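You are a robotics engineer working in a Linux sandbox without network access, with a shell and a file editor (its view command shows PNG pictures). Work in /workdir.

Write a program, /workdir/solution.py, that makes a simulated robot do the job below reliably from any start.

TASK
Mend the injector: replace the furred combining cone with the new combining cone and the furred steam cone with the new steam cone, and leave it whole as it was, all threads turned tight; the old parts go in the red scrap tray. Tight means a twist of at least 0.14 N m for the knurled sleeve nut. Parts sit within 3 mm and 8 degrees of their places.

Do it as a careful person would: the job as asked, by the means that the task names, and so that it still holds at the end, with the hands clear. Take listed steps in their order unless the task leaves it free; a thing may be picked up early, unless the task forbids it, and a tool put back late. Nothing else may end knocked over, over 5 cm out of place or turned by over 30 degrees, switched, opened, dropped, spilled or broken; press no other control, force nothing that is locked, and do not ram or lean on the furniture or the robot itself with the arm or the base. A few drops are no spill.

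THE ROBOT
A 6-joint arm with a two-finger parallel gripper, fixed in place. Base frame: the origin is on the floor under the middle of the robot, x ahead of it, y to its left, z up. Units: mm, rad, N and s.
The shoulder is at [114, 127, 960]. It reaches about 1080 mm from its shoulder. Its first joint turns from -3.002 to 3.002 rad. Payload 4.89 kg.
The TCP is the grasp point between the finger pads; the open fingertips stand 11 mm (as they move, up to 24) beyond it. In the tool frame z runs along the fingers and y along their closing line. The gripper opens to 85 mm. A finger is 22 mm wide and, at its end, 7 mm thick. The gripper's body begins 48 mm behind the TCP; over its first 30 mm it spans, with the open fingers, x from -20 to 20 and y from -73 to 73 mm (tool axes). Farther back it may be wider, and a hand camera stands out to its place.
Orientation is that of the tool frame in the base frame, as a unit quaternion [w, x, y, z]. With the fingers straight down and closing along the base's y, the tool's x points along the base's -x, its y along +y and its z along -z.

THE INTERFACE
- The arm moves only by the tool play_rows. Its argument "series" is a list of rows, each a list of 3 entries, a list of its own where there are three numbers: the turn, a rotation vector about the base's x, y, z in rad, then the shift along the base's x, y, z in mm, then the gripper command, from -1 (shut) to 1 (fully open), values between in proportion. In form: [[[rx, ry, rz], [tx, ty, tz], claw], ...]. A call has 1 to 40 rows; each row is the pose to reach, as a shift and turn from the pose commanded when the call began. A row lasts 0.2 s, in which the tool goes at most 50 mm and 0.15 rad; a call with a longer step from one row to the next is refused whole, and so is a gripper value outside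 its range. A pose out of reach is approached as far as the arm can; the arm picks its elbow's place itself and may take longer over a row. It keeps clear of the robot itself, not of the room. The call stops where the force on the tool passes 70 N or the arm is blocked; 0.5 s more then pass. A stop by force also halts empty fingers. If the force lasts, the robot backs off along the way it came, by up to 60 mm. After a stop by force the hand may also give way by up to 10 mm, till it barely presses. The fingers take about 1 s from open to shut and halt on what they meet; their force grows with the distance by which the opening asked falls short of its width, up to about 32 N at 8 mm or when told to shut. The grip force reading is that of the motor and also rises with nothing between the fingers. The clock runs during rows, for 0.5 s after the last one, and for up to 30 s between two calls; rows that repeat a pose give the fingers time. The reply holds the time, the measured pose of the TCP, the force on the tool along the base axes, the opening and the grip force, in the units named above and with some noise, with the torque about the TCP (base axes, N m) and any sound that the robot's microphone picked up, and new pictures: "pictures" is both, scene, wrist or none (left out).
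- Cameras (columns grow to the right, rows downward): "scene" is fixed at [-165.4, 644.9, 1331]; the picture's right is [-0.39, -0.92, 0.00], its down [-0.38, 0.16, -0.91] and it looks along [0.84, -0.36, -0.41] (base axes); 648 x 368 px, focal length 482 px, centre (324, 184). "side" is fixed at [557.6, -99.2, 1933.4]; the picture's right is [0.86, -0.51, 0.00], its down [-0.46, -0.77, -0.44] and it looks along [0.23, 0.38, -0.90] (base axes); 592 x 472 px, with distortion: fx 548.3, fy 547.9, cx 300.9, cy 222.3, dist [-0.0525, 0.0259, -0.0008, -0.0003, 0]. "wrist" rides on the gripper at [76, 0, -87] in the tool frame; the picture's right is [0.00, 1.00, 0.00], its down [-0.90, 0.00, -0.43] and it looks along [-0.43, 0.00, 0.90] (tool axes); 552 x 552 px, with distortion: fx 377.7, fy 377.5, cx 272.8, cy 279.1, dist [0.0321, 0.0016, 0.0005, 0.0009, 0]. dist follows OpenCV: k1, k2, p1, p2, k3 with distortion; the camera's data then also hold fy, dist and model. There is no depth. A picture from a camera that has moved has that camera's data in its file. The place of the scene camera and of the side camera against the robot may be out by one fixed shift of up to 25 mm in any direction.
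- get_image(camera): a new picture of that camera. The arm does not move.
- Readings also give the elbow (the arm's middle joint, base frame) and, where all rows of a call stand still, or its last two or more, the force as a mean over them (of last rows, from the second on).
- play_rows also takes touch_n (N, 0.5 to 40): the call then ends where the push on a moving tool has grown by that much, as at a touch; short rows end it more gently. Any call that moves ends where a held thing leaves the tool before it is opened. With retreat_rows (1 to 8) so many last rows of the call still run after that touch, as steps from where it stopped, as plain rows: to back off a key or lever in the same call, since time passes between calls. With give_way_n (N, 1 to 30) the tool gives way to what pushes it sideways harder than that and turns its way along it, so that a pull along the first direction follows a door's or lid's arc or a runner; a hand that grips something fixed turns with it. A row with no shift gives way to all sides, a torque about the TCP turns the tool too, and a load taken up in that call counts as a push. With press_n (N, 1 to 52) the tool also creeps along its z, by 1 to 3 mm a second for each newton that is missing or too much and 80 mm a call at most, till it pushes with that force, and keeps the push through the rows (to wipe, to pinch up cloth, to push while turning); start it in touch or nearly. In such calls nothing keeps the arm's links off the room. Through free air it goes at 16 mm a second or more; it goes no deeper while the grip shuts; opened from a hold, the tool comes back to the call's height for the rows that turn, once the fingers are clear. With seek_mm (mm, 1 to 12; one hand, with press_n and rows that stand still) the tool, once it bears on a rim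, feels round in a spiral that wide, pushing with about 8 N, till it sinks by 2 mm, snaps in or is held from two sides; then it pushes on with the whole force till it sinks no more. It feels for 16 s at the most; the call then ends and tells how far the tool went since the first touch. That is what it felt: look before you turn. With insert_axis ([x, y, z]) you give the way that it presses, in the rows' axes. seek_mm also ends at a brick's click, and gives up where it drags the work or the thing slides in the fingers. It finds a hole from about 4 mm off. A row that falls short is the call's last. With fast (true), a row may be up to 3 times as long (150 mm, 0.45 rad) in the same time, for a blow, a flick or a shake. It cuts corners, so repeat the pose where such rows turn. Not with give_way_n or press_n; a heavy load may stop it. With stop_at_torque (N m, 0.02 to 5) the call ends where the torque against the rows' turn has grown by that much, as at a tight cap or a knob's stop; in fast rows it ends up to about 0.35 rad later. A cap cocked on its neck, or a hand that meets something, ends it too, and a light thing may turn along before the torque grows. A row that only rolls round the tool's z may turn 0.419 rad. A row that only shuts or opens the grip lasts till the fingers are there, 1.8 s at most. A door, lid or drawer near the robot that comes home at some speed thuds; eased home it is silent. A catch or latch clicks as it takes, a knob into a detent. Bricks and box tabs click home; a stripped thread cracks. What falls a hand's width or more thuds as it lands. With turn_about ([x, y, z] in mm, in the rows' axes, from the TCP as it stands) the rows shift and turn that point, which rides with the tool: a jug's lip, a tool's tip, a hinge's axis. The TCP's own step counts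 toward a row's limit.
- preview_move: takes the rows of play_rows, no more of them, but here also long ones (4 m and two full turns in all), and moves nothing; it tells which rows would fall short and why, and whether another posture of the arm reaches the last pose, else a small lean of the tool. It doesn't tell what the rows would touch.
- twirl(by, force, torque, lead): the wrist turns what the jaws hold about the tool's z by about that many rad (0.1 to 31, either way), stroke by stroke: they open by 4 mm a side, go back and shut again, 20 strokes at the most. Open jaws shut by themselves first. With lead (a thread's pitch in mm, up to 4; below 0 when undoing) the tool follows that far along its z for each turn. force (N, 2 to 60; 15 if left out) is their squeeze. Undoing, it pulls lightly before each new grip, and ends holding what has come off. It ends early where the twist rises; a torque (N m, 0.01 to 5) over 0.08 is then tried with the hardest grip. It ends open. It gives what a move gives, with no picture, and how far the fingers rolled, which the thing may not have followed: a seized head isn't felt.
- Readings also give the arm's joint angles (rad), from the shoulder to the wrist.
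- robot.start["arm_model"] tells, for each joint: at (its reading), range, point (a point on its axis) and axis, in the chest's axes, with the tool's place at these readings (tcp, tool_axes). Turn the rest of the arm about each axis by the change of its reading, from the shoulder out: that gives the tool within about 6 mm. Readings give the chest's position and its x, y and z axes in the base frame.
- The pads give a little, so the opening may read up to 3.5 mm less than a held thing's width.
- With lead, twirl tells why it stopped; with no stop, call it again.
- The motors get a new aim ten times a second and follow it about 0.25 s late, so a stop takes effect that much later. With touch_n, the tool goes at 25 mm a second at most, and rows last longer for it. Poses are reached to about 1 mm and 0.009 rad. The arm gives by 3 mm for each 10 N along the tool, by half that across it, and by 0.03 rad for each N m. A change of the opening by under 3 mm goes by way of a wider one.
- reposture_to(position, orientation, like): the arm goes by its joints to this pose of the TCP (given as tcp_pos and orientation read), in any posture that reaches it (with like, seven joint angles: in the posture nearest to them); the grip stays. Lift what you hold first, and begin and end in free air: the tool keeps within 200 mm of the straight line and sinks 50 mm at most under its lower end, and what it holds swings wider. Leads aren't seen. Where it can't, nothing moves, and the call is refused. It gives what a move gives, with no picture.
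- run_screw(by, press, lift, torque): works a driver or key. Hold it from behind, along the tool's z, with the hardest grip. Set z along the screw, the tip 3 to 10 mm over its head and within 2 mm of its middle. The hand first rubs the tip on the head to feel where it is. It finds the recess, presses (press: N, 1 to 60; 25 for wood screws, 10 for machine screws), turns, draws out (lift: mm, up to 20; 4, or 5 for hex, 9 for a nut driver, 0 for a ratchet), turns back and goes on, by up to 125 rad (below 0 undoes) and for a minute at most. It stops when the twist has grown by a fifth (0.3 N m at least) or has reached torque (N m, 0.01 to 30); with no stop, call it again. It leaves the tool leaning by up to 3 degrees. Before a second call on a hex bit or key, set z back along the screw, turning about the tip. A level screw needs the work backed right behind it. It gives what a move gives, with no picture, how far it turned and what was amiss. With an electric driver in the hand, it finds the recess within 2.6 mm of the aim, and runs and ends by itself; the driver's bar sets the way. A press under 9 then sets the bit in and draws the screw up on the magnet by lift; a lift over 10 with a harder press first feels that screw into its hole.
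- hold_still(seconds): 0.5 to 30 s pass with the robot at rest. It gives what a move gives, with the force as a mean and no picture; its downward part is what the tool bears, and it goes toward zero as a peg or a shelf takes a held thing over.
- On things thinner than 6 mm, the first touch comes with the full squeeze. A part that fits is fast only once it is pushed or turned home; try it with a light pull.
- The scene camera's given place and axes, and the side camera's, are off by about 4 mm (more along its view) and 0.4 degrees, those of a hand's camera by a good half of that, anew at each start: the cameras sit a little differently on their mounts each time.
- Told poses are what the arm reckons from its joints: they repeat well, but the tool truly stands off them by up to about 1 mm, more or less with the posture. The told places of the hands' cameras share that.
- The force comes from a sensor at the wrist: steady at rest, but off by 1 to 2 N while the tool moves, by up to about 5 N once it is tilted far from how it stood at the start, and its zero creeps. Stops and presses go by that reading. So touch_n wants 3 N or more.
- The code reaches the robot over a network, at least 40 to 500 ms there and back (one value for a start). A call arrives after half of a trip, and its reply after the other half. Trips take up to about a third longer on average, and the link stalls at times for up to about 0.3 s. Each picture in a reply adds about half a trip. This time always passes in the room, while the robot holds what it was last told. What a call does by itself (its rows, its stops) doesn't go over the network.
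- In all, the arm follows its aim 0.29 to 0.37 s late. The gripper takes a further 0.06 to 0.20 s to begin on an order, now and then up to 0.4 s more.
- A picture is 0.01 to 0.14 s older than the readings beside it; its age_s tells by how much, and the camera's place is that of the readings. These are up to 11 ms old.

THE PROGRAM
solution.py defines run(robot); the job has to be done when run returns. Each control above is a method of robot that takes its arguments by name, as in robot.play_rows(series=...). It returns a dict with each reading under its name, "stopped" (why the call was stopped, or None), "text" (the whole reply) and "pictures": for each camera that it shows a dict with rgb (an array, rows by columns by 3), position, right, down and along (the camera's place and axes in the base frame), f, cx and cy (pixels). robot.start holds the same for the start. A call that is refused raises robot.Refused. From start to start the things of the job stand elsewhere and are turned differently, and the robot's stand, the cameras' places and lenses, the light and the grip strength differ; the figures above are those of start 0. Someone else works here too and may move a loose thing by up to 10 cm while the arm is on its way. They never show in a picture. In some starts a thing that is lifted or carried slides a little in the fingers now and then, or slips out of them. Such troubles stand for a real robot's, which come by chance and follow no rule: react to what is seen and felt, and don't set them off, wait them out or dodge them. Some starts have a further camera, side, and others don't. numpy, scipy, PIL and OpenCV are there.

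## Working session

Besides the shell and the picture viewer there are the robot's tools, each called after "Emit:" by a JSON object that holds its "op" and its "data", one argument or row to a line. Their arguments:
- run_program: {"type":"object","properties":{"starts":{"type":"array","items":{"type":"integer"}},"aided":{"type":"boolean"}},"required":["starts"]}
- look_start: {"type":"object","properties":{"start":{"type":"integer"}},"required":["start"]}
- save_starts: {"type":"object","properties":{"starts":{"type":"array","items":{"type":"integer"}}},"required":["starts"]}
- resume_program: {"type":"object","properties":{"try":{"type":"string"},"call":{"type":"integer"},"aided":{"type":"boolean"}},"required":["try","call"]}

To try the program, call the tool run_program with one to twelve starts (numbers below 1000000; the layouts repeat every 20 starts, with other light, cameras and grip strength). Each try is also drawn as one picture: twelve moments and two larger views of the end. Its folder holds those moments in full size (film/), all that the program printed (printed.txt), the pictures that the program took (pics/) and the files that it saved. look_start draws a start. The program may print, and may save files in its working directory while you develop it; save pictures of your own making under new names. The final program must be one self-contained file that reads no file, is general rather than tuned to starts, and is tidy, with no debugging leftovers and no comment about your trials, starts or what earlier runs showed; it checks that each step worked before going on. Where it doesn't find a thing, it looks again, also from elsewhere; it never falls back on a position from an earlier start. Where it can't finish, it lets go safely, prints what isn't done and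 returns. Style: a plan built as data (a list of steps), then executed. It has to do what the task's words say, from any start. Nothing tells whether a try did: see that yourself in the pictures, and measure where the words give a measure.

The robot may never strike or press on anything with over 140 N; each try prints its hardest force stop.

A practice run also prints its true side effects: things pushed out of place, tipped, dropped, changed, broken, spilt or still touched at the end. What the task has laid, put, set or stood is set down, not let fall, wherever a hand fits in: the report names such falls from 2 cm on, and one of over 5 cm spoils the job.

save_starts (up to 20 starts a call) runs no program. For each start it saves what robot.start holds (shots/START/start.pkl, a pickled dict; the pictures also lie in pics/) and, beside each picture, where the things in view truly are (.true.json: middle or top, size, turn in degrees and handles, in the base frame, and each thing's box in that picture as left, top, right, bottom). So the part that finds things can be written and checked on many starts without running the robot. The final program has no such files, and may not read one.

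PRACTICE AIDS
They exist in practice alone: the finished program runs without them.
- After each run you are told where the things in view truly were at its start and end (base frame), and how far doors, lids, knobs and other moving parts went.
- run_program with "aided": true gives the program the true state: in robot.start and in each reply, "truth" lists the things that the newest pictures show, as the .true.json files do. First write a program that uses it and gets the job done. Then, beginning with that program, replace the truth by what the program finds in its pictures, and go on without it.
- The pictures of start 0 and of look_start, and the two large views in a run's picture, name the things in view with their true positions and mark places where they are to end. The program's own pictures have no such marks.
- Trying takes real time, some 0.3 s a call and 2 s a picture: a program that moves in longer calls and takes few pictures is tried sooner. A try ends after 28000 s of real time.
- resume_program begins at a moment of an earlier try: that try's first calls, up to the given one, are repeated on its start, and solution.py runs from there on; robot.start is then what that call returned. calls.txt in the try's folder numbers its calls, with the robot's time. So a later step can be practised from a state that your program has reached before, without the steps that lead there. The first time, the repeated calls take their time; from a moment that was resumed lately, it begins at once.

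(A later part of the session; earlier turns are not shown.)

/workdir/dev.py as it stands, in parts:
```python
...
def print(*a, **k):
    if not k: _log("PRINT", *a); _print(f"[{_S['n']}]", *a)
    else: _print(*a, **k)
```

Emit:
{"op": "run_program", "data": {
  "starts": [0,9,4,17,14,5,1,7],
  "aided": true
}}

```text
start 0: the program ran to its end; ended at 2119 s after 942 calls; force stops 0; side effects: none; picture: runs/015_start0/film.png
truly, at the start (base frame, mm): injector body middle [649.0, 509.0, 899.0], turned -5.0 degrees; new combining cone middle [688.0, 314.0, 874.0], turned 82.0 degrees; new steam cone middle [748.0, 408.0, 881.0], turned -176.0 degrees; knurled sleeve nut middle [649.0, 509.0, 951.0], turned -5.0 degrees; red scrap tray top [528.0, 674.0, 864.0], turned 166.0 degrees
truly, at the end (base frame, mm): injector body middle [649.0, 509.0, 899.0], turned -5.0 degrees; new combining cone middle [650.0, 509.0, 938.0], turned 134.0 degrees; new steam cone middle [650.0, 509.0, 956.0], turned 126.0 degrees; knurled sleeve nut middle [649.0, 509.0, 951.0], turned -15.0 degrees; furred combining cone middle [555.0, 665.0, 878.0], turned -49.0 degrees; furred steam cone middle [529.0, 675.0, 875.0], turned 27.0 degrees; red scrap tray top [528.0, 674.0, 864.0], turned 166.0 degrees; cone board middle [778.0, 350.0, 873.0], turned -50.0 degrees; red scrap tray middle [528.0, 674.0, 874.0], turned -14.0 degrees
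truly, parts that move: whistle valve lever turns from 0 (shut) to 12 (open) degrees: -0 at the start, -0 to -0 on the way, -0 at the end; cross slide handwheel turns from 0 (shut) to 360 (open) degrees: 0 at the start, 0 to 0 on the way, 0 at the end; large carriage handwheel turns from 0 (shut) to 360 (open) degrees: -0 at the start, -0 to -0 on the way, -0 at the end; feed lever turns from 0 (shut) to 50 (open) degrees: 0 at the start, 0 to 0 on the way, 0 at the end; tool post lever turns from 0 (shut) to 90 (open) degrees: 0 at the start, 0 to 0 on the way, 0 at the end; top slide slides from -8 (shut) to 30 (open) mm: -0 at the start, -0 to -0 on the way, -0 at the end; small top slide handwheel turns from 0 (shut) to 360 (open) degrees: -0 at the start, -0 to -0 on the way, -0 at the end; tailstock clamp lever turns from 0 (shut) to 60 (open) degrees: 0 at the start, 0 to 0 on the way, 0 at the end
[138] fit the new combining cone: the fingers did not close on the new combining cone
[204] fit the new combining cone: the new combining cone was not found
[365] screw the sleeve nut on tight: the sleeve nut does not come tight
[480] screw the sleeve nut on tight: the sleeve nut does not come tight
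[595] screw the sleeve nut on tight: the sleeve nut does not come tight
[710] screw the sleeve nut on tight: the sleeve nut does not come tight
[825] screw the sleeve nut on tight: the sleeve nut does not come tight
[940] screw the sleeve nut on tight: the sleeve nut does not come tight
[942] Not done: screw the sleeve nut on tight; take the hand clear

start 9: the program ran to its end; ended at 1982 s after 817 calls; force stops 0; side effects: none; picture: runs/015_start9/film.png
truly, at the start (base frame, mm): injector body middle [664.0, 612.0, 899.0], turned -82.0 degrees; new combining cone middle [763.0, 333.0, 884.0], turned 110.0 degrees; new steam cone middle [729.0, 381.0, 881.0], turned -46.0 degrees; knurled sleeve nut middle [664.0, 612.0, 951.0], turned -82.0 degrees; red scrap tray top [490.0, 530.0, 864.0], turned 135.0 degrees; red scrap tray middle [490.0, 530.0, 874.0], turned -45.0 degrees
truly, at the end (base frame, mm): injector body middle [664.0, 612.0, 899.0], turned -82.0 degrees; new combining cone middle [665.0, 612.0, 938.0], turned 171.0 degrees; new steam cone middle [665.0, 612.0, 956.0], turned 53.0 degrees; knurled sleeve nut middle [664.0, 612.0, 951.0], turned -15.0 degrees; furred combining cone middle [510.0, 512.0, 878.0], turned 23.0 degrees; furred steam cone middle [490.0, 531.0, 875.0], turned -67.0 degrees; red scrap tray top [490.0, 530.0, 864.0], turned 135.0 degrees; red scrap tray middle [490.0, 530.0, 874.0], turned -45.0 degrees; cross slide handwheel middle [835.0, 625.0, 998.0], turned to 0.0 degrees (shut 0.0, open 360.0); union nut middle [502.0, 757.0, 888.0], turned -33.0 degrees; whistle valve lever middle [488.0, 765.0, 893.0], turned to -0.0 degrees (shut 0.0, open 12.0); whistle valve middle [502.0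, 756.0, 875.0], turned -33.0 degrees; cone board middle [760.0, 315.0, 873.0], turned -63.0 degrees
truly, parts that move: whistle valve lever turns from 0 (shut) to 12 (open) degrees: -0 at the start, -0 to -0 on the way, -0 at the end; direction switch turns from -45 (shut) to 45 (open) degrees: 45 at the start, 45 to 45 on the way, 45 at the end; red isolator switch turns from 0 (shut) to 90 (open) degrees: 90 at the start, 90 to 90 on the way, 90 at the end; cross slide handwheel turns from 0 (shut) to 360 (open) degrees: 0 at the start, 0 to 0 on the way, 0 at the end; tool post lever turns from 0 (shut) to 90 (open) degrees: 0 at the start, 0 to 0 on the way, 0 at the end; speed dial turns from -120 (shut) to 120 (open) degrees: 40 at the start, 40 to 40 on the way, 40 at the end; green start button slides from 0 (shut) to 5 (open) mm: -0 at the start, -0 to -0 on the way, -0 at the end; large carriage handwheel turns from 0 (shut) to 360 (open) degrees: -0 at the start, -0 to -0 on the way, -0 at the end
[245] screw the sleeve nut on tight: the sleeve nut does not come tight
[359] screw the sleeve nut on tight: the sleeve nut does not come tight
[473] screw the sleeve nut on tight: the sleeve nut does not come tight
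[587] screw the sleeve nut on tight: the sleeve nut does not come tight
[701] screw the sleeve nut on tight: the sleeve nut does not come tight
[815] screw the sleeve nut on tight: the sleeve nut does not come tight
[817] Not done: screw the sleeve nut on tight; take the hand clear

start 4: the program ran to its end; ended at 934 s after 405 calls; force stops 0; side effects: none; picture: runs/015_start4/film.png
truly, at the start (base frame, mm): injector body middle [652.0, 513.0, 899.0], turned -36.0 degrees; new combining cone middle [773.0, 369.0, 884.0], turned 12.0 degrees; new steam cone middle [841.0, 329.0, 866.0], turned -145.0 degrees; knurled sleeve nut middle [652.0, 513.0, 951.0], turned -36.0 degrees; red scrap tray top [536.0, 645.0, 864.0], turned 126.0 degrees
truly, at the end (base frame, mm): injector body middle [652.0, 513.0, 899.0], turned -36.0 degrees; new combining cone middle [652.0, 513.0, 938.0], turned 67.0 degrees; new steam cone middle [713.0, 612.0, 866.0], turned 114.0 degrees; knurled sleeve nut middle [772.0, 472.0, 881.0], turned -102.0 degrees; furred combining cone middle [554.0, 623.0, 878.0], turned 53.0 degrees; furred steam cone middle [537.0, 646.0, 875.0], turned -24.0 degrees; red scrap tray top [536.0, 645.0, 864.0], turned 126.0 degrees; cone board middle [737.0, 367.0, 873.0], turned -42.0 degrees; red scrap tray middle [536.0, 645.0, 874.0], turned -54.0 degrees
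truly, parts that move: whistle valve lever turns from 0 (shut) to 12 (open) degrees: -0 at the start, -0 to -0 on the way, -0 at the end; cross slide handwheel turns from 0 (shut) to 360 (open) degrees: 0 at the start, 0 to 0 on the way, 0 at the end; large carriage handwheel turns from 0 (shut) to 360 (open) degrees: -0 at the start, -0 to -0 on the way, -0 at the end; feed lever turns from 0 (shut) to 50 (open) degrees: 0 at the start, 0 to 0 on the way, 0 at the end; tool post lever turns from 0 (shut) to 90 (open) degrees: 0 at the start, 0 to 0 on the way, 0 at the end; top slide slides from -8 (shut) to 30 (open) mm: -0 at the start, -0 to -0 on the way, -0 at the end; small top slide handwheel turns from 0 (shut) to 360 (open) degrees: -0 at the start, -0 to -0 on the way, -0 at the end; cross slide slides from -20 (shut) to 12 (open) mm: 0 at the start, 0 to 0 on the way, 0 at the end
[204] fit the new steam cone: the new steam cone sits +6.7 mm off its seat
[222] fit the new steam cone: two views of the injector disagree
[254] fit the new steam cone: the new steam cone does not go on
[276] fit the new steam cone: the new steam cone does not go on
[307] fit the new steam cone: the new steam cone sits -15.1 mm off its seat
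[403] fit the new steam cone: the new steam cone could not be gripped the right way round
[405] Not done: fit the new steam cone; screw the sleeve nut on tight; take the hand clear

start 17: the program ran to its end; ended at 781 s after 336 calls; force stops 0; side effects: none; picture: runs/015_start17/film.png
truly, at the start (base frame, mm): injector body middle [689.0, 484.0, 899.0], turned -67.0 degrees; new combining cone middle [793.0, 240.0, 874.0], turned 147.0 degrees; new steam cone middle [759.0, 442.0, 866.0], turned 38.0 degrees; knurled sleeve nut middle [689.0, 484.0, 951.0], turned -67.0 degrees; red scrap tray top [561.0, 602.0, 864.0], turned 148.0 degrees; cone board middle [817.0, 363.0, 873.0], turned -46.0 degrees
truly, at the end (base frame, mm): injector body middle [689.0, 484.0, 899.0], turned -67.0 degrees; new combining cone middle [689.0, 484.0, 938.0], turned 148.0 degrees; new steam cone middle [689.0, 483.0, 963.0], turned 141.0 degrees; knurled sleeve nut middle [787.0, 523.0, 881.0], turned -99.0 degrees; furred combining cone middle [583.0, 587.0, 878.0], turned -128.0 degrees; furred steam cone middle [559.0, 602.0, 875.0], turned -71.0 degrees; red scrap tray top [561.0, 602.0, 864.0], turned 148.0 degrees; red scrap tray middle [561.0, 602.0, 874.0], turned -32.0 degrees; cone board middle [817.0, 363.0, 873.0], turned -46.0 degrees
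truly, parts that move: whistle valve lever turns from 0 (shut) to 12 (open) degrees: -0 at the start, -0 to -0 on the way, -0 at the end; direction switch turns from -45 (shut) to 45 (open) degrees: 45 at the start, 45 to 45 on the way, 45 at the end; cross slide handwheel turns from 0 (shut) to 360 (open) degrees: 0 at the start, 0 to 0 on the way, 0 at the end; large carriage handwheel turns from 0 (shut) to 360 (open) degrees: -0 at the start, -0 to -0 on the way, -0 at the end; feed lever turns from 0 (shut) to 50 (open) degrees: 0 at the start, 0 to 0 on the way, 0 at the end; tool post lever turns from 0 (shut) to 90 (open) degrees: 0 at the start, 0 to 0 on the way, 0 at the end; top slide slides from -8 (shut) to 30 (open) mm: -0 at the start, -0 to -0 on the way, -0 at the end; small top slide handwheel turns from 0 (shut) to 360 (open) degrees: -0 at the start, -0 to -0 on the way, -0 at the end
[172] fit the new steam cone: the new steam cone found no footing
[192] fit the new steam cone: the new steam cone found no footing
[229] fit the new steam cone: the arm fell short of its goal
[298] fit the new steam cone: the new steam cone sits +6.1 mm off its seat
[316] fit the new steam cone: two views of the injector disagree
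[334] fit the new steam cone: two views of the injector disagree
[336] Not done: fit the new steam cone; screw the sleeve nut on tight; take the hand clear

start 14: the program ran to its end; ended at 1954 s after 822 calls; force stops 0; side effects: none; picture: runs/015_start14/film.png
truly, at the start (base frame, mm): injector body middle [566.0, 558.0, 899.0], turned -50.0 degrees; new combining cone middle [754.0, 380.0, 867.0], turned -115.0 degrees; new steam cone middle [633.0, 509.0, 871.0], turned 64.0 degrees; knurled sleeve nut middle [566.0, 558.0, 951.0], turned -50.0 degrees; red scrap tray top [458.0, 667.0, 864.0], turned 131.0 degrees; red scrap tray middle [458.0, 667.0, 874.0], turned -49.0 degrees
truly, at the end (base frame, mm): injector body middle [565.0, 558.0, 899.0], turned -50.0 degrees; new combining cone middle [566.0, 558.0, 938.0], turned -122.0 degrees; knurled sleeve nut middle [565.0, 558.0, 955.0], turned 82.0 degrees; furred combining cone middle [469.0, 679.0, 878.0], turned 85.0 degrees; furred steam cone middle [428.0, 680.0, 875.0], turned 40.0 degrees; red scrap tray top [458.0, 667.0, 864.0], turned 131.0 degrees; cone board middle [674.0, 424.0, 873.0], turned -34.0 degrees; red scrap tray middle [458.0, 667.0, 874.0], turned -49.0 degrees
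truly, parts that move: whistle valve lever turns from 0 (shut) to 12 (open) degrees: -0 at the start, -0 to -0 on the way, -0 at the end; cross slide handwheel turns from 0 (shut) to 360 (open) degrees: 0 at the start, 0 to 0 on the way, 0 at the end; large carriage handwheel turns from 0 (shut) to 360 (open) degrees: -0 at the start, -0 to -0 on the way, -0 at the end; feed lever turns from 0 (shut) to 50 (open) degrees: 0 at the start, 0 to 0 on the way, 0 at the end; tool post lever turns from 0 (shut) to 90 (open) degrees: 0 at the start, 0 to 0 on the way, 0 at the end; top slide slides from -8 (shut) to 30 (open) mm: -0 at the start, -0 to -0 on the way, -0 at the end; small top slide handwheel turns from 0 (shut) to 360 (open) degrees: -0 at the start, -0 to -0 on the way, -0 at the end; cross slide slides from -20 (shut) to 12 (open) mm: 0 at the start, 0 to 0 on the way, 0 at the end
[164] fit the new combining cone: the new combining cone was not found
[306] screw the sleeve nut on tight: the sleeve nut does not come tight
[420] screw the sleeve nut on tight: the sleeve nut does not come tight
[534] screw the sleeve nut on tight: the sleeve nut does not come tight
[648] screw the sleeve nut on tight: the sleeve nut does not come tight
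[762] screw the sleeve nut on tight: the sleeve nut does not come tight
[820] screw the sleeve nut on tight: the sleeve nut slipped out of the fingers
[822] Not done: screw the sleeve nut on tight; take the hand clear

start 5: the program ran to its end; ended at 2382 s after 990 calls; force stops 0; side effects: none; picture: runs/015_start5/film.png
truly, at the start (base frame, mm): injector body middle [588.0, 581.0, 899.0], turned -4.0 degrees; new combining cone middle [480.0, 558.0, 874.0], turned 43.0 degrees; new steam cone middle [711.0, 371.0, 881.0], turned -129.0 degrees; knurled sleeve nut middle [588.0, 581.0, 951.0], turned -4.0 degrees; red scrap tray top [437.0, 738.0, 864.0], turned 116.0 degrees; red scrap tray middle [437.0, 738.0, 874.0], turned -64.0 degrees
truly, at the end (base frame, mm): injector body middle [588.0, 581.0, 899.0], turned -5.0 degrees; new combining cone middle [588.0, 582.0, 938.0], turned -29.0 degrees; new steam cone middle [588.0, 582.0, 956.0], turned -69.0 degrees; knurled sleeve nut middle [588.0, 581.0, 951.0], turned 116.0 degrees; furred combining cone middle [451.0, 717.0, 878.0], turned 70.0 degrees; furred steam cone middle [437.0, 742.0, 875.0], turned -4.0 degrees; red scrap tray top [437.0, 738.0, 864.0], turned 116.0 degrees; cone board middle [664.0, 424.0, 873.0], turned -46.0 degrees; red scrap tray middle [437.0, 738.0, 874.0], turned -64.0 degrees
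truly, parts that move: whistle valve lever turns from 0 (shut) to 12 (open) degrees: -0 at the start, -0 to -0 on the way, -0 at the end; cross slide handwheel turns from 0 (shut) to 360 (open) degrees: 0 at the start, 0 to 0 on the way, 0 at the end; large carriage handwheel turns from 0 (shut) to 360 (open) degrees: -0 at the start, -0 to -0 on the way, -0 at the end; feed lever turns from 0 (shut) to 50 (open) degrees: 0 at the start, 0 to 0 on the way, 0 at the end; tool post lever turns from 0 (shut) to 90 (open) degrees: 0 at the start, 0 to 0 on the way, 0 at the end; top slide slides from -8 (shut) to 30 (open) mm: -0 at the start, -0 to -0 on the way, -0 at the end; small top slide handwheel turns from 0 (shut) to 360 (open) degrees: -0 at the start, -0 to -0 on the way, -0 at the end; cross slide slides from -20 (shut) to 12 (open) mm: 0 at the start, 0 to 0 on the way, 0 at the end
[135] fit the new combining cone: a part is no longer where it was
[187] fit the new combining cone: the new combining cone slipped out of the fingers
[188] fit the new combining cone: lifting was stopped (stopped in row 1: the held thing left the tool; the commanded pose is now the measured one)
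[221] fit the new combining cone: the new combining cone slipped out of the fingers
[273] fit the new combining cone: the fingers did not close on the new combining cone
[413] screw the sleeve nut on tight: the sleeve nut does not come tight
[528] screw the sleeve nut on tight: the sleeve nut does not come tight
[643] screw the sleeve nut on tight: the sleeve nut does not come tight
[758] screw the sleeve nut on tight: the sleeve nut does not come tight
[873] screw the sleeve nut on tight: the sleeve nut does not come tight
[988] screw the sleeve nut on tight: the sleeve nut does not come tight
[990] Not done: screw the sleeve nut on tight; take the hand clear

start 1: the program ran to its end; ended at 312 s after 153 calls; force stops 0; side effects: ij nut is still touched; picture: runs/015_start1/film.png
truly, at the start (base frame, mm): injector body middle [675.0, 556.0, 899.0], turned -41.0 degrees; new combining cone middle [581.0, 506.0, 874.0], turned -52.0 degrees; new steam cone middle [712.0, 614.0, 871.0], turned 24.0 degrees; knurled sleeve nut middle [675.0, 556.0, 951.0], turned -41.0 degrees; red scrap tray top [558.0, 716.0, 864.0], turned 126.0 degrees
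truly, at the end (base frame, mm): injector body middle [675.0, 556.0, 899.0], turned -41.0 degrees; new combining cone middle [581.0, 506.0, 874.0], turned -52.0 degrees; new steam cone middle [712.0, 614.0, 871.0], turned 24.0 degrees; knurled sleeve nut middle [505.0, 415.0, 1167.0], turned -93.0 degrees; furred combining cone middle [675.0, 556.0, 938.0], turned -41.0 degrees; furred steam cone middle [675.0, 556.0, 956.0], turned -41.0 degrees; red scrap tray top [558.0, 716.0, 864.0], turned 126.0 degrees; red scrap tray middle [558.0, 716.0, 874.0], turned -54.0 degrees; cone board middle [825.0, 438.0, 873.0], turned -74.0 degrees
truly, parts that move: whistle valve lever turns from 0 (shut) to 12 (open) degrees: -0 at the start, -0 to -0 on the way, -0 at the end; cross slide handwheel turns from 0 (shut) to 360 (open) degrees: 0 at the start, 0 to 0 on the way, 0 at the end; large carriage handwheel turns from 0 (shut) to 360 (open) degrees: -0 at the start, -0 to -0 on the way, -0 at the end; feed lever turns from 0 (shut) to 50 (open) degrees: 0 at the start, 0 to 0 on the way, 0 at the end; tool post lever turns from 0 (shut) to 90 (open) degrees: 0 at the start, 0 to 0 on the way, 0 at the end; top slide slides from -8 (shut) to 30 (open) mm: -0 at the start, -0 to -0 on the way, -0 at the end; direction switch turns from -45 (shut) to 45 (open) degrees: 45 at the start, 45 to 45 on the way, 45 at the end; cross slide slides from -20 (shut) to 12 (open) mm: 0 at the start, 0 to 0 on the way, 0 at the end
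[88] unscrew the sleeve nut and stand it aside: the arm fell short of its goal
[100] unscrew the sleeve nut and stand it aside: the arm fell short of its goal
[112] unscrew the sleeve nut and stand it aside: the arm fell short of its goal
[125] unscrew the sleeve nut and stand it aside: the arm fell short of its goal
[138] unscrew the sleeve nut and stand it aside: the arm fell short of its goal
[150] unscrew the sleeve nut and stand it aside: the arm fell short of its goal
[153] Not done: unscrew the sleeve nut and stand it aside; put the furred steam cone in the scrap tray; put the furred combining cone in the scrap tray; fit the new combining cone; fit the new steam cone; screw the sleeve nut on tight; take the hand clear

start 7: the program ran to its end; ended at 1354 s after 598 calls; force stops 0; side effects: none; picture: runs/015_start7/film.png
truly, at the start (base frame, mm): injector body middle [634.0, 563.0, 899.0], turned -37.0 degrees; new combining cone middle [841.0, 420.0, 874.0], turned 57.0 degrees; new steam cone middle [680.0, 646.0, 871.0], turned 176.0 degrees; knurled sleeve nut middle [634.0, 563.0, 951.0], turned -37.0 degrees; red scrap tray top [499.0, 736.0, 864.0], turned 147.0 degrees
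truly, at the end (base frame, mm): injector body middle [634.0, 563.0, 899.0], turned -37.0 degrees; new combining cone middle [635.0, 564.0, 938.0], turned 72.0 degrees; new steam cone middle [635.0, 564.0, 956.0], turned 177.0 degrees; knurled sleeve nut middle [654.0, 685.0, 881.0], turned -90.0 degrees; furred combining cone middle [523.0, 721.0, 878.0], turned -97.0 degrees; furred steam cone middle [499.0, 736.0, 875.0], turned -23.0 degrees; red scrap tray top [499.0, 736.0, 864.0], turned 147.0 degrees; cone board middle [751.0, 432.0, 873.0], turned -29.0 degrees; red scrap tray middle [499.0, 736.0, 874.0], turned -33.0 degrees
truly, parts that move: whistle valve lever turns from 0 (shut) to 12 (open) degrees: -0 at the start, -0 to -0 on the way, -0 at the end; cross slide handwheel turns from 0 (shut) to 360 (open) degrees: 0 at the start, 0 to 0 on the way, 0 at the end; large carriage handwheel turns from 0 (shut) to 360 (open) degrees: -0 at the start, -0 to -0 on the way, -0 at the end; feed lever turns from 0 (shut) to 50 (open) degrees: 0 at the start, 0 to 0 on the way, 0 at the end; tool post lever turns from 0 (shut) to 90 (open) degrees: 0 at the start, 0 to 0 on the way, 0 at the end; top slide slides from -8 (shut) to 30 (open) mm: -0 at the start, -0 to -0 on the way, -0 at the end; tailstock clamp lever turns from 0 (shut) to 60 (open) degrees: 0 at the start, 0 to 0 on the way, 0 at the end; small top slide handwheel turns from 0 (shut) to 360 (open) degrees: -0 at the start, -0 to -0 on the way, -0 at the end
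[236] screw the sleeve nut on tight: the sleeve nut could not be gripped the right way round
[308] screw the sleeve nut on tight: the sleeve nut could not be gripped the right way round
[380] screw the sleeve nut on tight: the sleeve nut could not be gripped the right way round
[452] screw the sleeve nut on tight: the sleeve nut could not be gripped the right way round
[524] screw the sleeve nut on tight: the sleeve nut could not be gripped the right way round
[596] screw the sleeve nut on tight: the sleeve nut could not be gripped the right way round
[598] Not done: screw the sleeve nut on tight; take the hand clear
```

```bash
cd /workdir && cat > lg <<'E'
#!/usr/bin/env python3
# lg run from to [t]  -> compact log
import sys,re,glob
run,a,b=sys.argv[1],int(sys.argv[2]),int(sys.argv[3]); opt=sys.argv[4] if len(sys.argv)>4 else ''
n=0
for l in open(f'/workdir/runs/{run}/log.txt'):
    l=l.rstrip(); m=re.match(r'(\d+) t',l)
    if m: n=int(m[1])
    if not a<=n<=b: continue
    if m:
        l,_,tr=l.partition('||')
        l=l.replace("{'pictures': 'wrist'}",'PIC').replace('the force on the tool changed by as much as was ask','touch').replace('stopped in ','').replace("{'touch_n': 4}",'T4')
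        if 'q' in opt and not any(k in l for k in ('STOP','press','T4')) and not ('PIC' in l and 't' in opt): continue
        if 'f' not in opt: l=re.sub(r' F\[.*?\]','',l)
        if 't' in opt:
            key=sys.argv[5] if len(sys.argv)>5 else ''
            l+=' '.join(x for x in re.findall(r'\[[a-z ]+ \[.*?\] t\d+\]',tr) if key in x).replace('.0','')
    elif 'q' in opt and any(k in l for k in ('spot_rings','. upright')): continue
    l=re.sub(r' +',' ',l).replace('(, ','(').replace('[ ','[')
    print(l[:230])
E
chmod +x lg; ./lg 015_start9 196 225 f
```

```text
196 t450 play40 {'stop_at_torque': 0.08} <[664. 612.3 967.5] yaw-87 tilt0> roll2.15 w27.2 F[-4.9, 0.7, 9.0] T0.05
197 t452 play1 <[663.9 612.4 967.6] yaw-87 tilt0> roll2.15 w37.6 F[-0.2, 0.0, 1.0] T0.02
198 t456 play12 <[665.7 611.8 963. ] yaw-195 tilt0> roll-2.24 w37.6 F[0.1, 0.4, 0.8] T0.03
199 t457 play1 <[665.5 611.5 962.8] yaw-195 tilt0> roll-2.24 w28.0 F[-0.7, -1.4, 0.5] T0.03
200 t470 play40 {'stop_at_torque': 0.08} <[664.2 613.3 962.1] yaw-87 tilt0> roll2.16 w28.0 F[-1.7, 4.9, 2.8] T0.06
201 t472 play1 <[664.1 613.4 962.1] yaw-88 tilt0> roll2.16 w37.2 F[0.2, 0.9, 0.8] T0.03
202 t475 play12 <[665.2 611.8 960.5] yaw-195 tilt0> roll-2.24 w37.2 F[-0.3, 1.1, 1.1] T0.02
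203 t476 play1 <[665.2 611.6 960.6] yaw-195 tilt0> roll-2.24 w27.6 F[-0.3, 0.0, 1.3] T0.03
204 t486 play40 {'stop_at_torque': 0.08} <[664.2 612.7 960.1] yaw-87 tilt0> roll2.15 w27.6 F[-2.8, 4.3, 1.9] T0.04
205 t488 play1 <[664.1 612.8 960.1] yaw-87 tilt0> roll2.15 w37.2 F[0.0, 0.7, 0.6] T0.02
206 t491 play12 <[665.2 611.9 958.8] yaw-195 tilt0> roll-2.24 w37.2 F[0.1, 0.7, 1.1] T0.03
207 t493 play1 <[665.2 611.8 958.9] yaw-195 tilt0> roll-2.25 w27.6 F[0.7, -0.3, 0.6] T0.03
208 t506 play40 {'stop_at_torque': 0.08} <[664. 611.6 958.3] yaw-87 tilt0> roll2.15 w27.2 F[-3.1, 0.4, 1.8] T0.06
209 t507 play1 <[665.1 611.3 957.5] yaw-87 tilt0> roll2.15 w37.6 F[-0.1, 0.8, 1.2] T0.02
210 t511 play12 <[665.2 611.6 958.1] yaw-196 tilt0> roll-2.24 w37.6 F[0.0, 1.0, 0.5] T0.03
211 t512 play1 <[665.3 611.8 958.1] yaw-195 tilt0> roll-2.24 w28.0 F[0.2, 2.1, 0.7] T0.02
212 t522 play40 {'stop_at_torque': 0.08} <[664.2 612.9 957.5] yaw-87 tilt0> roll2.16 w28.0 F[-3.4, 3.1, 1.5] T0.04
213 t524 play1 <[664.1 612.9 957.4] yaw-87 tilt0> roll2.16 w37.2 F[0.2, 0.6, 0.8] T0.02
214 t528 play12 <[665.2 611.6 956.5] yaw-195 tilt0> roll-2.24 w37.2 F[0.0, 0.3, 0.4] T0.01
215 t529 play1 <[665.4 611.7 956.8] yaw-195 tilt0> roll-2.24 w27.6 F[0.3, 1.2, 0.8] T0.03
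216 t536 play40 {'stop_at_torque': 0.08} <[664.1 612.2 956.5] yaw-20 tilt0> roll0.98 w27.2 F[-0.1, 0.7, 1.5] T-0.12 STOP row 31: the torque grew by the amount asked; the commanded
217 t538 play1 <[664.1 612.2 956.5] yaw-19 tilt0> roll0.96 w37.6 F[0.3, 0.3, 1.0] T0.02
218 t541 play9 <[664.1 612.1 956.3] yaw-194 tilt0> roll-2.25 w37.6 F[0.1, 0.5, 0.6] T0.02
219 t542 play1 <[664. 612.1 956.6] yaw-194 tilt0> roll-2.26 w27.6 F[0.0, 0.4, 1.6] T0.01
220 t545 play40 {'stop_at_torque': 0.19} <[663.7 612.3 956.6] yaw-200 tilt0> roll-2.15 w27.2 F[0.2, 1.0, 0.5] T-0.01 STOP row 8: the torque grew by the amount asked; the commanded p
221 t546 play1 <[663.7 612.3 956.6] yaw-200 tilt0> roll-2.16 w37.6 F[0.2, 0.6, 0.7] T0.03
222 t547 play1 <[663.7 612.3 956.6] yaw-195 tilt0> roll-2.25 w37.6 F[-0.3, 0.3, 0.9] T0.03
223 t549 play1 <[663.7 612.2 956.7] yaw-195 tilt0> roll-2.25 w27.6 F[-0.2, 0.1, 1.2] T0.01
224 t550 play40 {'stop_at_torque': 0.08} <[663.7 612.3 956.7] yaw-202 tilt0> roll-2.12 w27.2 F[0.4, 0.4, 0.9] T-0.15 STOP row 3: the torque grew by the amount asked; the commanded p
225 t552 play1 <[663.7 612.3 956.7] yaw-202 tilt0> roll-2.13 w37.6 F[0.6, 0.2, 0.9] T0.03
```

```bash
cd /workdir && ./lg 015_start1 84 88; grep -h "fell short\|falls short\|could not" runs/015_start1/log.txt | head -2 | cut -c1-400; ./lg 015_start7 164 182 q; grep -h "TRUE HOLD" runs/015_*/log.txt | awk '{print}' | sed 's/ \+/ /g' | sort | uniq | shuf -n 14 --random-source=lg
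```

```text
84 t171 play15 <[674.5 556.5 968.4] yaw-198 tilt0> roll-2.26 w27.2 T-0.01
85 t172 play3 <[674.4 556.4 970.5] yaw-198 tilt0> roll-2.26 w27.2 T-0.01
86 t174 play8 <[675.4 555.7 1023.4] yaw-198 tilt0> roll-2.25 w27.2 T0.0
== set_down ()
 . placement (shape42, Hold([0.4 -0. -8.18],0.0deg), ) -> <[714.9 675.6 893.7] yaw-90 tilt0>
 ! route room -38.0 at 41 of 43
87 t180 play23 <[645.6 569. 1040. ] yaw9 tilt0> roll0.45 w27.2 T-0.04
88 t184 play20 <[682. 634.3 972. ] yaw-90 tilt0> roll2.21 w27.2 T-0.01 out of reach, approached as far as the arm can: row 17 (row 17: joint 3 at its end (1 is at the shoulder); short by 24.0 mm and 0.0 rad)
PRINT unscrew the sleeve nut and stand it aside: the arm fell short of its goal
== regroup ()
PRINT unscrew the sleeve nut and stand it aside: the arm fell short of its goal
PRINT unscrew the sleeve nut and stand it aside: the arm fell short of its goal
== bring_onto_injector (new steam cone, 7)
 . TRUE HOLD middle [-0.7 -0.1 24.5] believed [-0.6 0. 23.8] tilt 0 believed 0
 . fit_hold (v166, shape22, Hold([-2.42 0. 12.97],9.7deg)) -> Hold([-2.42 0. 12.97],9.7deg)
167 t398 play11 T4 <[631.3 561.9 994.1] yaw30 tilt10> roll0.09 w11.9 T0.02
168 t402 play17 T4 <[630.7 561.9 979.5] yaw30 tilt10> roll0.09 w11.9 T0.03 STOP row 15: touch
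170 t406 play6 {'press_n': 8} <[630.5 562. 979.4] yaw30 tilt10> roll0.09 w11.9 T0.01
== check_seated (new steam cone, 8)
175 t419 play38 T4 <[634.6 565.1 991. ] yaw30 tilt0> roll0.08 w0.0 T-0.01 STOP row 20: touch
176 t421 play6 {'press_n': 8} <[634.6 565.1 990.9] yaw30 tilt0> roll0.08 w0.0 T0.0
178 t424 play9 T4 <[634.8 565. 990.9] yaw30 tilt0> roll0.08 w0.0 T0.0 STOP row 5: touche
 . feel_top (117, 8) -> 966.665
##### screw the sleeve nut on tight
== sight_injector ()
 . TRUE HOLD middle [ 0.5 0.3 23.4] believed [-0.4 0. 23.5] tilt 10 believed 10
 . TRUE HOLD middle [ 0.6 -0.3 13.4] believed [ 0.4 0. 12.8] tilt 0 believed 0
 . TRUE HOLD middle [-1.4 0.1 13.2] believed [-1.6 0. 13.3] tilt 0 believed 0
 . TRUE HOLD middle [-0.2 0.1 13. ] believed [-0.1 0. 13.5] tilt 1 believed 0
 . TRUE HOLD middle [-0.3 -0.5 26.7] believed [-0.3 0. 26.9] tilt 0 believed 0
 . TRUE HOLD middle [-1.2 0.1 13.5] believed [-2. 0. 13.3] tilt 0 believed 0
 . TRUE HOLD middle [-2.3 0.2 12.9] believed [-1.7 0. 13.3] tilt 0 believed 0
 . TRUE HOLD middle [ 0.3 0.2 13.1] believed [ 0.4 0. 12.8] tilt 0 believed 0
 . TRUE HOLD middle [ 0.3 -0.5 23.8] believed [ 0.2 0. 23.5] tilt 0 believed 0
 . TRUE HOLD middle [-1.4 -0.3 13.5] believed [-1.1 0. 13.1] tilt 0 believed 0
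 . TRUE HOLD middle [-0.4 0.4 26.5] believed [-0.2 0. 27.1] tilt 1 believed 0
 . TRUE HOLD middle [ 0.8 -0.4 13.2] believed [ 0.4 0. 12.8] tilt 13 believed 12
 . TRUE HOLD middle [-3.6 0. 20.8] believed [-0.1 0. 23. ] tilt 178 believed 0
 . TRUE HOLD middle [ 0.6 0.2 13. ] believed [ 0.4 0. 12.8] tilt 0 believed 0
```

```bash
cd /workdir && ./lg 015_start5 130 135 t "new comb"; ./lg 015_start5 148 222 qt "new comb" | grep -v "fit_part.*\(sleeve\|steam\)" | grep -v "^[0-9].*z=\|1204\.\|1205\." | cut -c1-190
```

```text
130 t288 play23 <[662.5 531.4 1014.3] yaw0 tilt0> roll0.55 w22.8 T0.03
131 t289 play1 PIC <[662.5 531.5 1014.3] yaw0 tilt0> roll0.55 w22.8 T0.02 [new comb [480, 558, 874] t0]
132 t291 play6 <[613.3 631.2 1042. ] yaw-0 tilt32> roll0.72 w22.8 T-0.01
133 t292 play1 PIC <[613.4 631.1 1042.1] yaw-0 tilt31> roll0.72 w22.8 T-0.05 [new comb [480, 558, 874] t0]
 . spot_rings (v131, shape9, [588.1 581.49 939.17], 6) -> ([588.62 581.67 939.17], 0.286)
 . spot_rings (v133, shape9, [588.1 581.49 939.17], 6) -> ([588.37 582.42 939.17], 0.322)
 . triangulate ((v131, v133), ([588.62 581.67 939.17], [588.37 582.42 939.17]), 939.172, 0.500) -> ([588.64 582.03 938.78], 0.232)
== pick (new combining cone, 0.900)
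 . grasp (shape28, ([479.97 558.58 887.98], [-0. -0. -1.]), 0.900) -> <[480. 558.6 901.4] yaw30 tilt0>
 . room [29.44] Hold([0. 0. 13.47],0.0deg)
134 t296 play13 <[480.1 559. 953.4] yaw30 tilt0> roll0.21 w22.8 T0.02
135 t297 play1 PIC <[480.1 559. 953.6] yaw30 tilt0> roll0.21 w22.8 T0.04 [new comb [537, 504, 868] t90]
 . spot_rings (v135, shape28, [479.97 558.58 887.98], 4) -> ([477.81 556.25 887.98], 0.035)
PRINT fit the new combining cone: a part is no longer where it was
== regroup ()
149 t328 play39 T4 <[588.6 582.4 963. ] yaw45 tilt0> roll-0.12 w0.0 T0.03 STOP row 39: touch
 . feel_top (124) -> 938.765
== sight_injector ()
152 t334 play1 PIC <[663.9 532. 1014.2] yaw0 tilt0> roll0.55 w0.0 T0.02 [new comb [537, 504, 868] t90]
154 t338 play1 PIC <[613.3 631.7 1042. ] yaw-0 tilt31> roll0.73 w0.0 T-0.05 [new comb [537, 504, 868] t90]
 . triangulate ((v152, v154), ([588.51 581.76 938.77], [588.67 582.21 938.77]), 938.765, 0.500) -> ([588.63 581.99 938.64], 0.215)
== pick (new combining cone, 0.900)
 . fit_part ((v139, v141, v143, v145, v147), new combining cone, [536.04 506.24 866.17], [860.17], ((shape22, ([711.26 371.58 891.74], [-0. -0. -1.])), (shape42, ([708.38 581.67 902.17], [0.
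 . fit_part ((v139, v141, v143, v145, v147), new combining cone, [432.98 900.4 874.17], [860.17], ((shape22, ([711.26 371.58 891.74], [-0. -0. -1.])), (shape42, ([708.38 581.67 902.17], [0. 
== inspect (new combining cone, [536.04 506.24 866.17])
156 t342 play1 PIC <[566. 456.8 940.6] yaw0 tilt0> roll0.53 w0.0 T0.02 [new comb [537, 504, 868] t90]
158 t346 play1 PIC <[594.2 505.1 941.5] yaw-60 tilt0> roll1.62 w0.0 T0.02 [new comb [537, 504, 868] t90]
160 t354 play1 PIC <[586.1 492.3 945.9] yaw90 tilt32> roll-1.11 w0.0 T0.08 [new comb [537, 504, 868] t90]
 . fit_part ((v156, v158, v160), new combining cone, [536.04 506.24 866.17], [860.17], ((shape22, ([711.26 371.58 891.74], [-0. -0. -1.])), (shape42, ([708.38 581.67 902.17], [0. 0. -1.])), 
 . grasp (shape28, ([526.28 513.6 867.67], [0.76 -0.65 0. ]), 0.900) -> <[537.3 504.2 888.1] yaw-40 tilt34>
 . room [4.5] Hold([0.43 0. 25.02],-124.4deg)
163 t363 play1 PIC <[536.9 504.5 939.7] yaw-40 tilt34> roll1.06 w22.8 T0.05 [new comb [537, 504, 868] t90]
 . last_look (new combining cone, ([526.28 513.6 867.67], [0.76 -0.65 0. ])) -> ([526.28 513.6 867.67], [0.76 -0.65 0. ])
164 t367 play13 T4 <[538.1 504.1 892.4] yaw-40 tilt35> roll1.06 w22.8 T0.02
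165 t368 play4 T4 <[537. 504.3 887.8] yaw-40 tilt34> roll1.05 w22.8 T0.06
== set_down ()
 . placement (shape28, Hold([0.41 0. 24.62],-124.2deg), ) -> <[588.7 701.8 887.8] yaw-60 tilt34>
 . TRUE HOLD middle [-11.4 -0.2 16.9] believed [-11.2 0. 16.7] tilt 90 believed 90
169 t377 play1 PIC <[589.2 702.1 939.4] yaw-60 tilt34> roll1.68 w15.2 T0.08 [new comb [589, 702, 919] t90]
 . fit_hold (v169, shape28, Hold([0.41 0. 24.62],-124.2deg)) -> Hold([0.41 0. 24.62],-124.2deg)
170 t380 play11 T4 <[588.4 701.8 902.5] yaw-60 tilt34> roll1.68 w15.2 T0.05
171 t384 play17 T4 <[588.9 701.6 888.1] yaw-60 tilt35> roll1.67 w15.2 T0.07 STOP row 14: touch
== pick (new combining cone, 0.900)
== inspect (new combining cone, [588.63 701.99 867.67])
176 t396 play1 PIC <[631.3 726.8 961.4] yaw30 tilt17> roll0.25 w23.2 T0.02 [new comb [587, 701, 868] t90]
178 t399 play1 PIC <[574.7 751.9 947.6] yaw0 tilt32> roll0.85 w23.2 T-0.04 [new comb [587, 701, 868] t90]
181 t408 play1 PIC <[558.7 702.3 942.3] yaw-180 tilt0> roll-2.34 w23.2 T0.02 [new comb [587, 701, 868] t90]
 . fit_part ((v176, v178, v181), new combining cone, [588.63 701.99 867.67], [860.17], ((shape22, ([711.26 371.58 891.74], [-0. -0. -1.])), (shape42, ([708.38 581.67 902.17], [0. 0. -1.])), 
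 . grasp (shape28, ([580.03 713.79 867.67], [0.5 -0.87 0. ]), 0.900) -> <[582.3 709.9 886.1] yaw-240 tilt0>
 . room [4.5] Hold([-4.55 0. 18.47],90.0deg)
183 t412 play1 PIC <[582.5 709.8 938.1] yaw-240 tilt0> roll-1.31 w23.2 T0.01 [new comb [587, 701, 868] t90]
 . last_look (new combining cone, ([580.03 713.79 867.67], [0.5 -0.87 0. ])) -> ([580.03 713.79 867.67], [0.5 -0.87 0. ])
184 t415 play13 T4 <[582.3 709.7 890.2] yaw-240 tilt0> roll-1.31 w23.2 T0.03
185 t417 play4 T4 <[582. 710.1 886.4] yaw-240 tilt0> roll-1.31 w23.2 T0.03
PRINT fit the new combining cone: the new combining cone slipped out of the fingers
== regroup ()
188 t422 play6 <[582.1 710.3 938.6] yaw-240 tilt0> roll-1.31 w0.0 T0.01 STOP row 1: the held thing left the tool; the commanded pose is
PRINT fit the new combining cone: lifting was stopped (stopped in row 1: the held thing left the tool; the commanded pose is now the measured one)
== regroup ()
== survey ([588.63 581.99 860.17], 860.172)
 . bench 860.1719111257083 {'scrap tray': ([437.9, 742.3], 116), 'injector base': ([589.7, 584.6], 176), 'cone board': ([664.6, 425.4], 134)} [[708.0, 583.0, 900.0], [580.0, 699.0, 892.0], [
201 t452 play39 T4 <[588.7 581.9 963.1] yaw45 tilt0> roll-0.12 w0.0 T0.02 STOP row 39: touch
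 . feel_top (124) -> 938.865
== sight_injector ()
204 t458 play1 PIC <[663.5 532. 1014.1] yaw0 tilt0> roll0.56 w0.0 T0.02 [new comb [586, 701, 867] t75]
206 t462 play1 PIC <[614.1 632. 1042. ] yaw-0 tilt31> roll0.72 w0.0 T-0.09 [new comb [586, 701, 867] t75]
 . triangulate ((v204, v206), ([588.43 581.87 938.87], [588.6 582.05 938.87]), 938.865, 0.500) -> ([588.51 581.97 938.85], 0.123)
== pick (new combining cone, 0.900)
 . fit_part ((v191, v193, v195, v197, v199), new combining cone, [580.3 698.56 874.17], [860.17], ((shape22, ([711.26 371.58 891.74], [-0. -0. -1.])), (shape42, ([708.38 581.67 902.17], [0. 
== inspect (new combining cone, [580.3 698.56 874.17])
208 t465 play1 PIC <[622.8 722.8 968.4] yaw30 tilt17> roll0.25 w0.0 T0.0 [new comb [586, 701, 867] t75]
210 t469 play1 PIC <[567. 748.5 954. ] yaw0 tilt32> roll0.86 w0.0 T-0.02 [new comb [586, 701, 867] t75]
212 t477 play1 PIC <[630.3 712.3 953.5] yaw-240 tilt32> roll-1.47 w0.0 T0.01 [new comb [586, 701, 867] t75]
 . fit_part ((v208, v210, v212), new combining cone, [580.3 698.56 874.17], [860.17], ((shape22, ([711.26 371.58 891.74], [-0. -0. -1.])), (shape42, ([708.38 581.67 902.17], [0. 0. -1.])), (
 . grasp (shape28, ([578.72 713.03 870.76], [0.49 -0.83 -0.26]), 0.900) -> <[581. 709.3 886.1] yaw-239 tilt0>
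 . room [4.5] Hold([-4.4 0. 15.38],75.1deg)
215 t482 play1 PIC <[580.8 709.3 938.2] yaw-239 tilt0> roll-1.33 w22.8 T0.02 [new comb [586, 701, 867] t75]
 . last_look (new combining cone, ([578.72 713.03 870.76], [0.49 -0.83 -0.26])) -> ([578.72 713.03 870.76], [0.49 -0.83 -0.26])
216 t486 play14 T4 <[581.2 709.4 889.6] yaw-239 tilt0> roll-1.32 w22.8 T0.03
217 t487 play4 T4 <[581.3 709.2 886.1] yaw-239 tilt1> roll-1.33 w22.8 T0.02
== set_down ()
 . placement (shape28, Hold([-4.69 0. 15.31],74.8deg), ) -> <[721.8 510.3 883.7] yaw-120 tilt15>
 ! route room 2.0 at 43 of 45
220 t494 play27 <[544.7 624.4 1041.1] yaw-247 tilt1> roll-1.23 w0.0 T0.01 STOP row 8: the held thing left the tool; the commanded pose is heard: thud
PRINT fit the new combining cone: the new combining cone slipped out of the fingers
== regroup ()
== survey ([588.51 581.97 860.17], 860.172)
```

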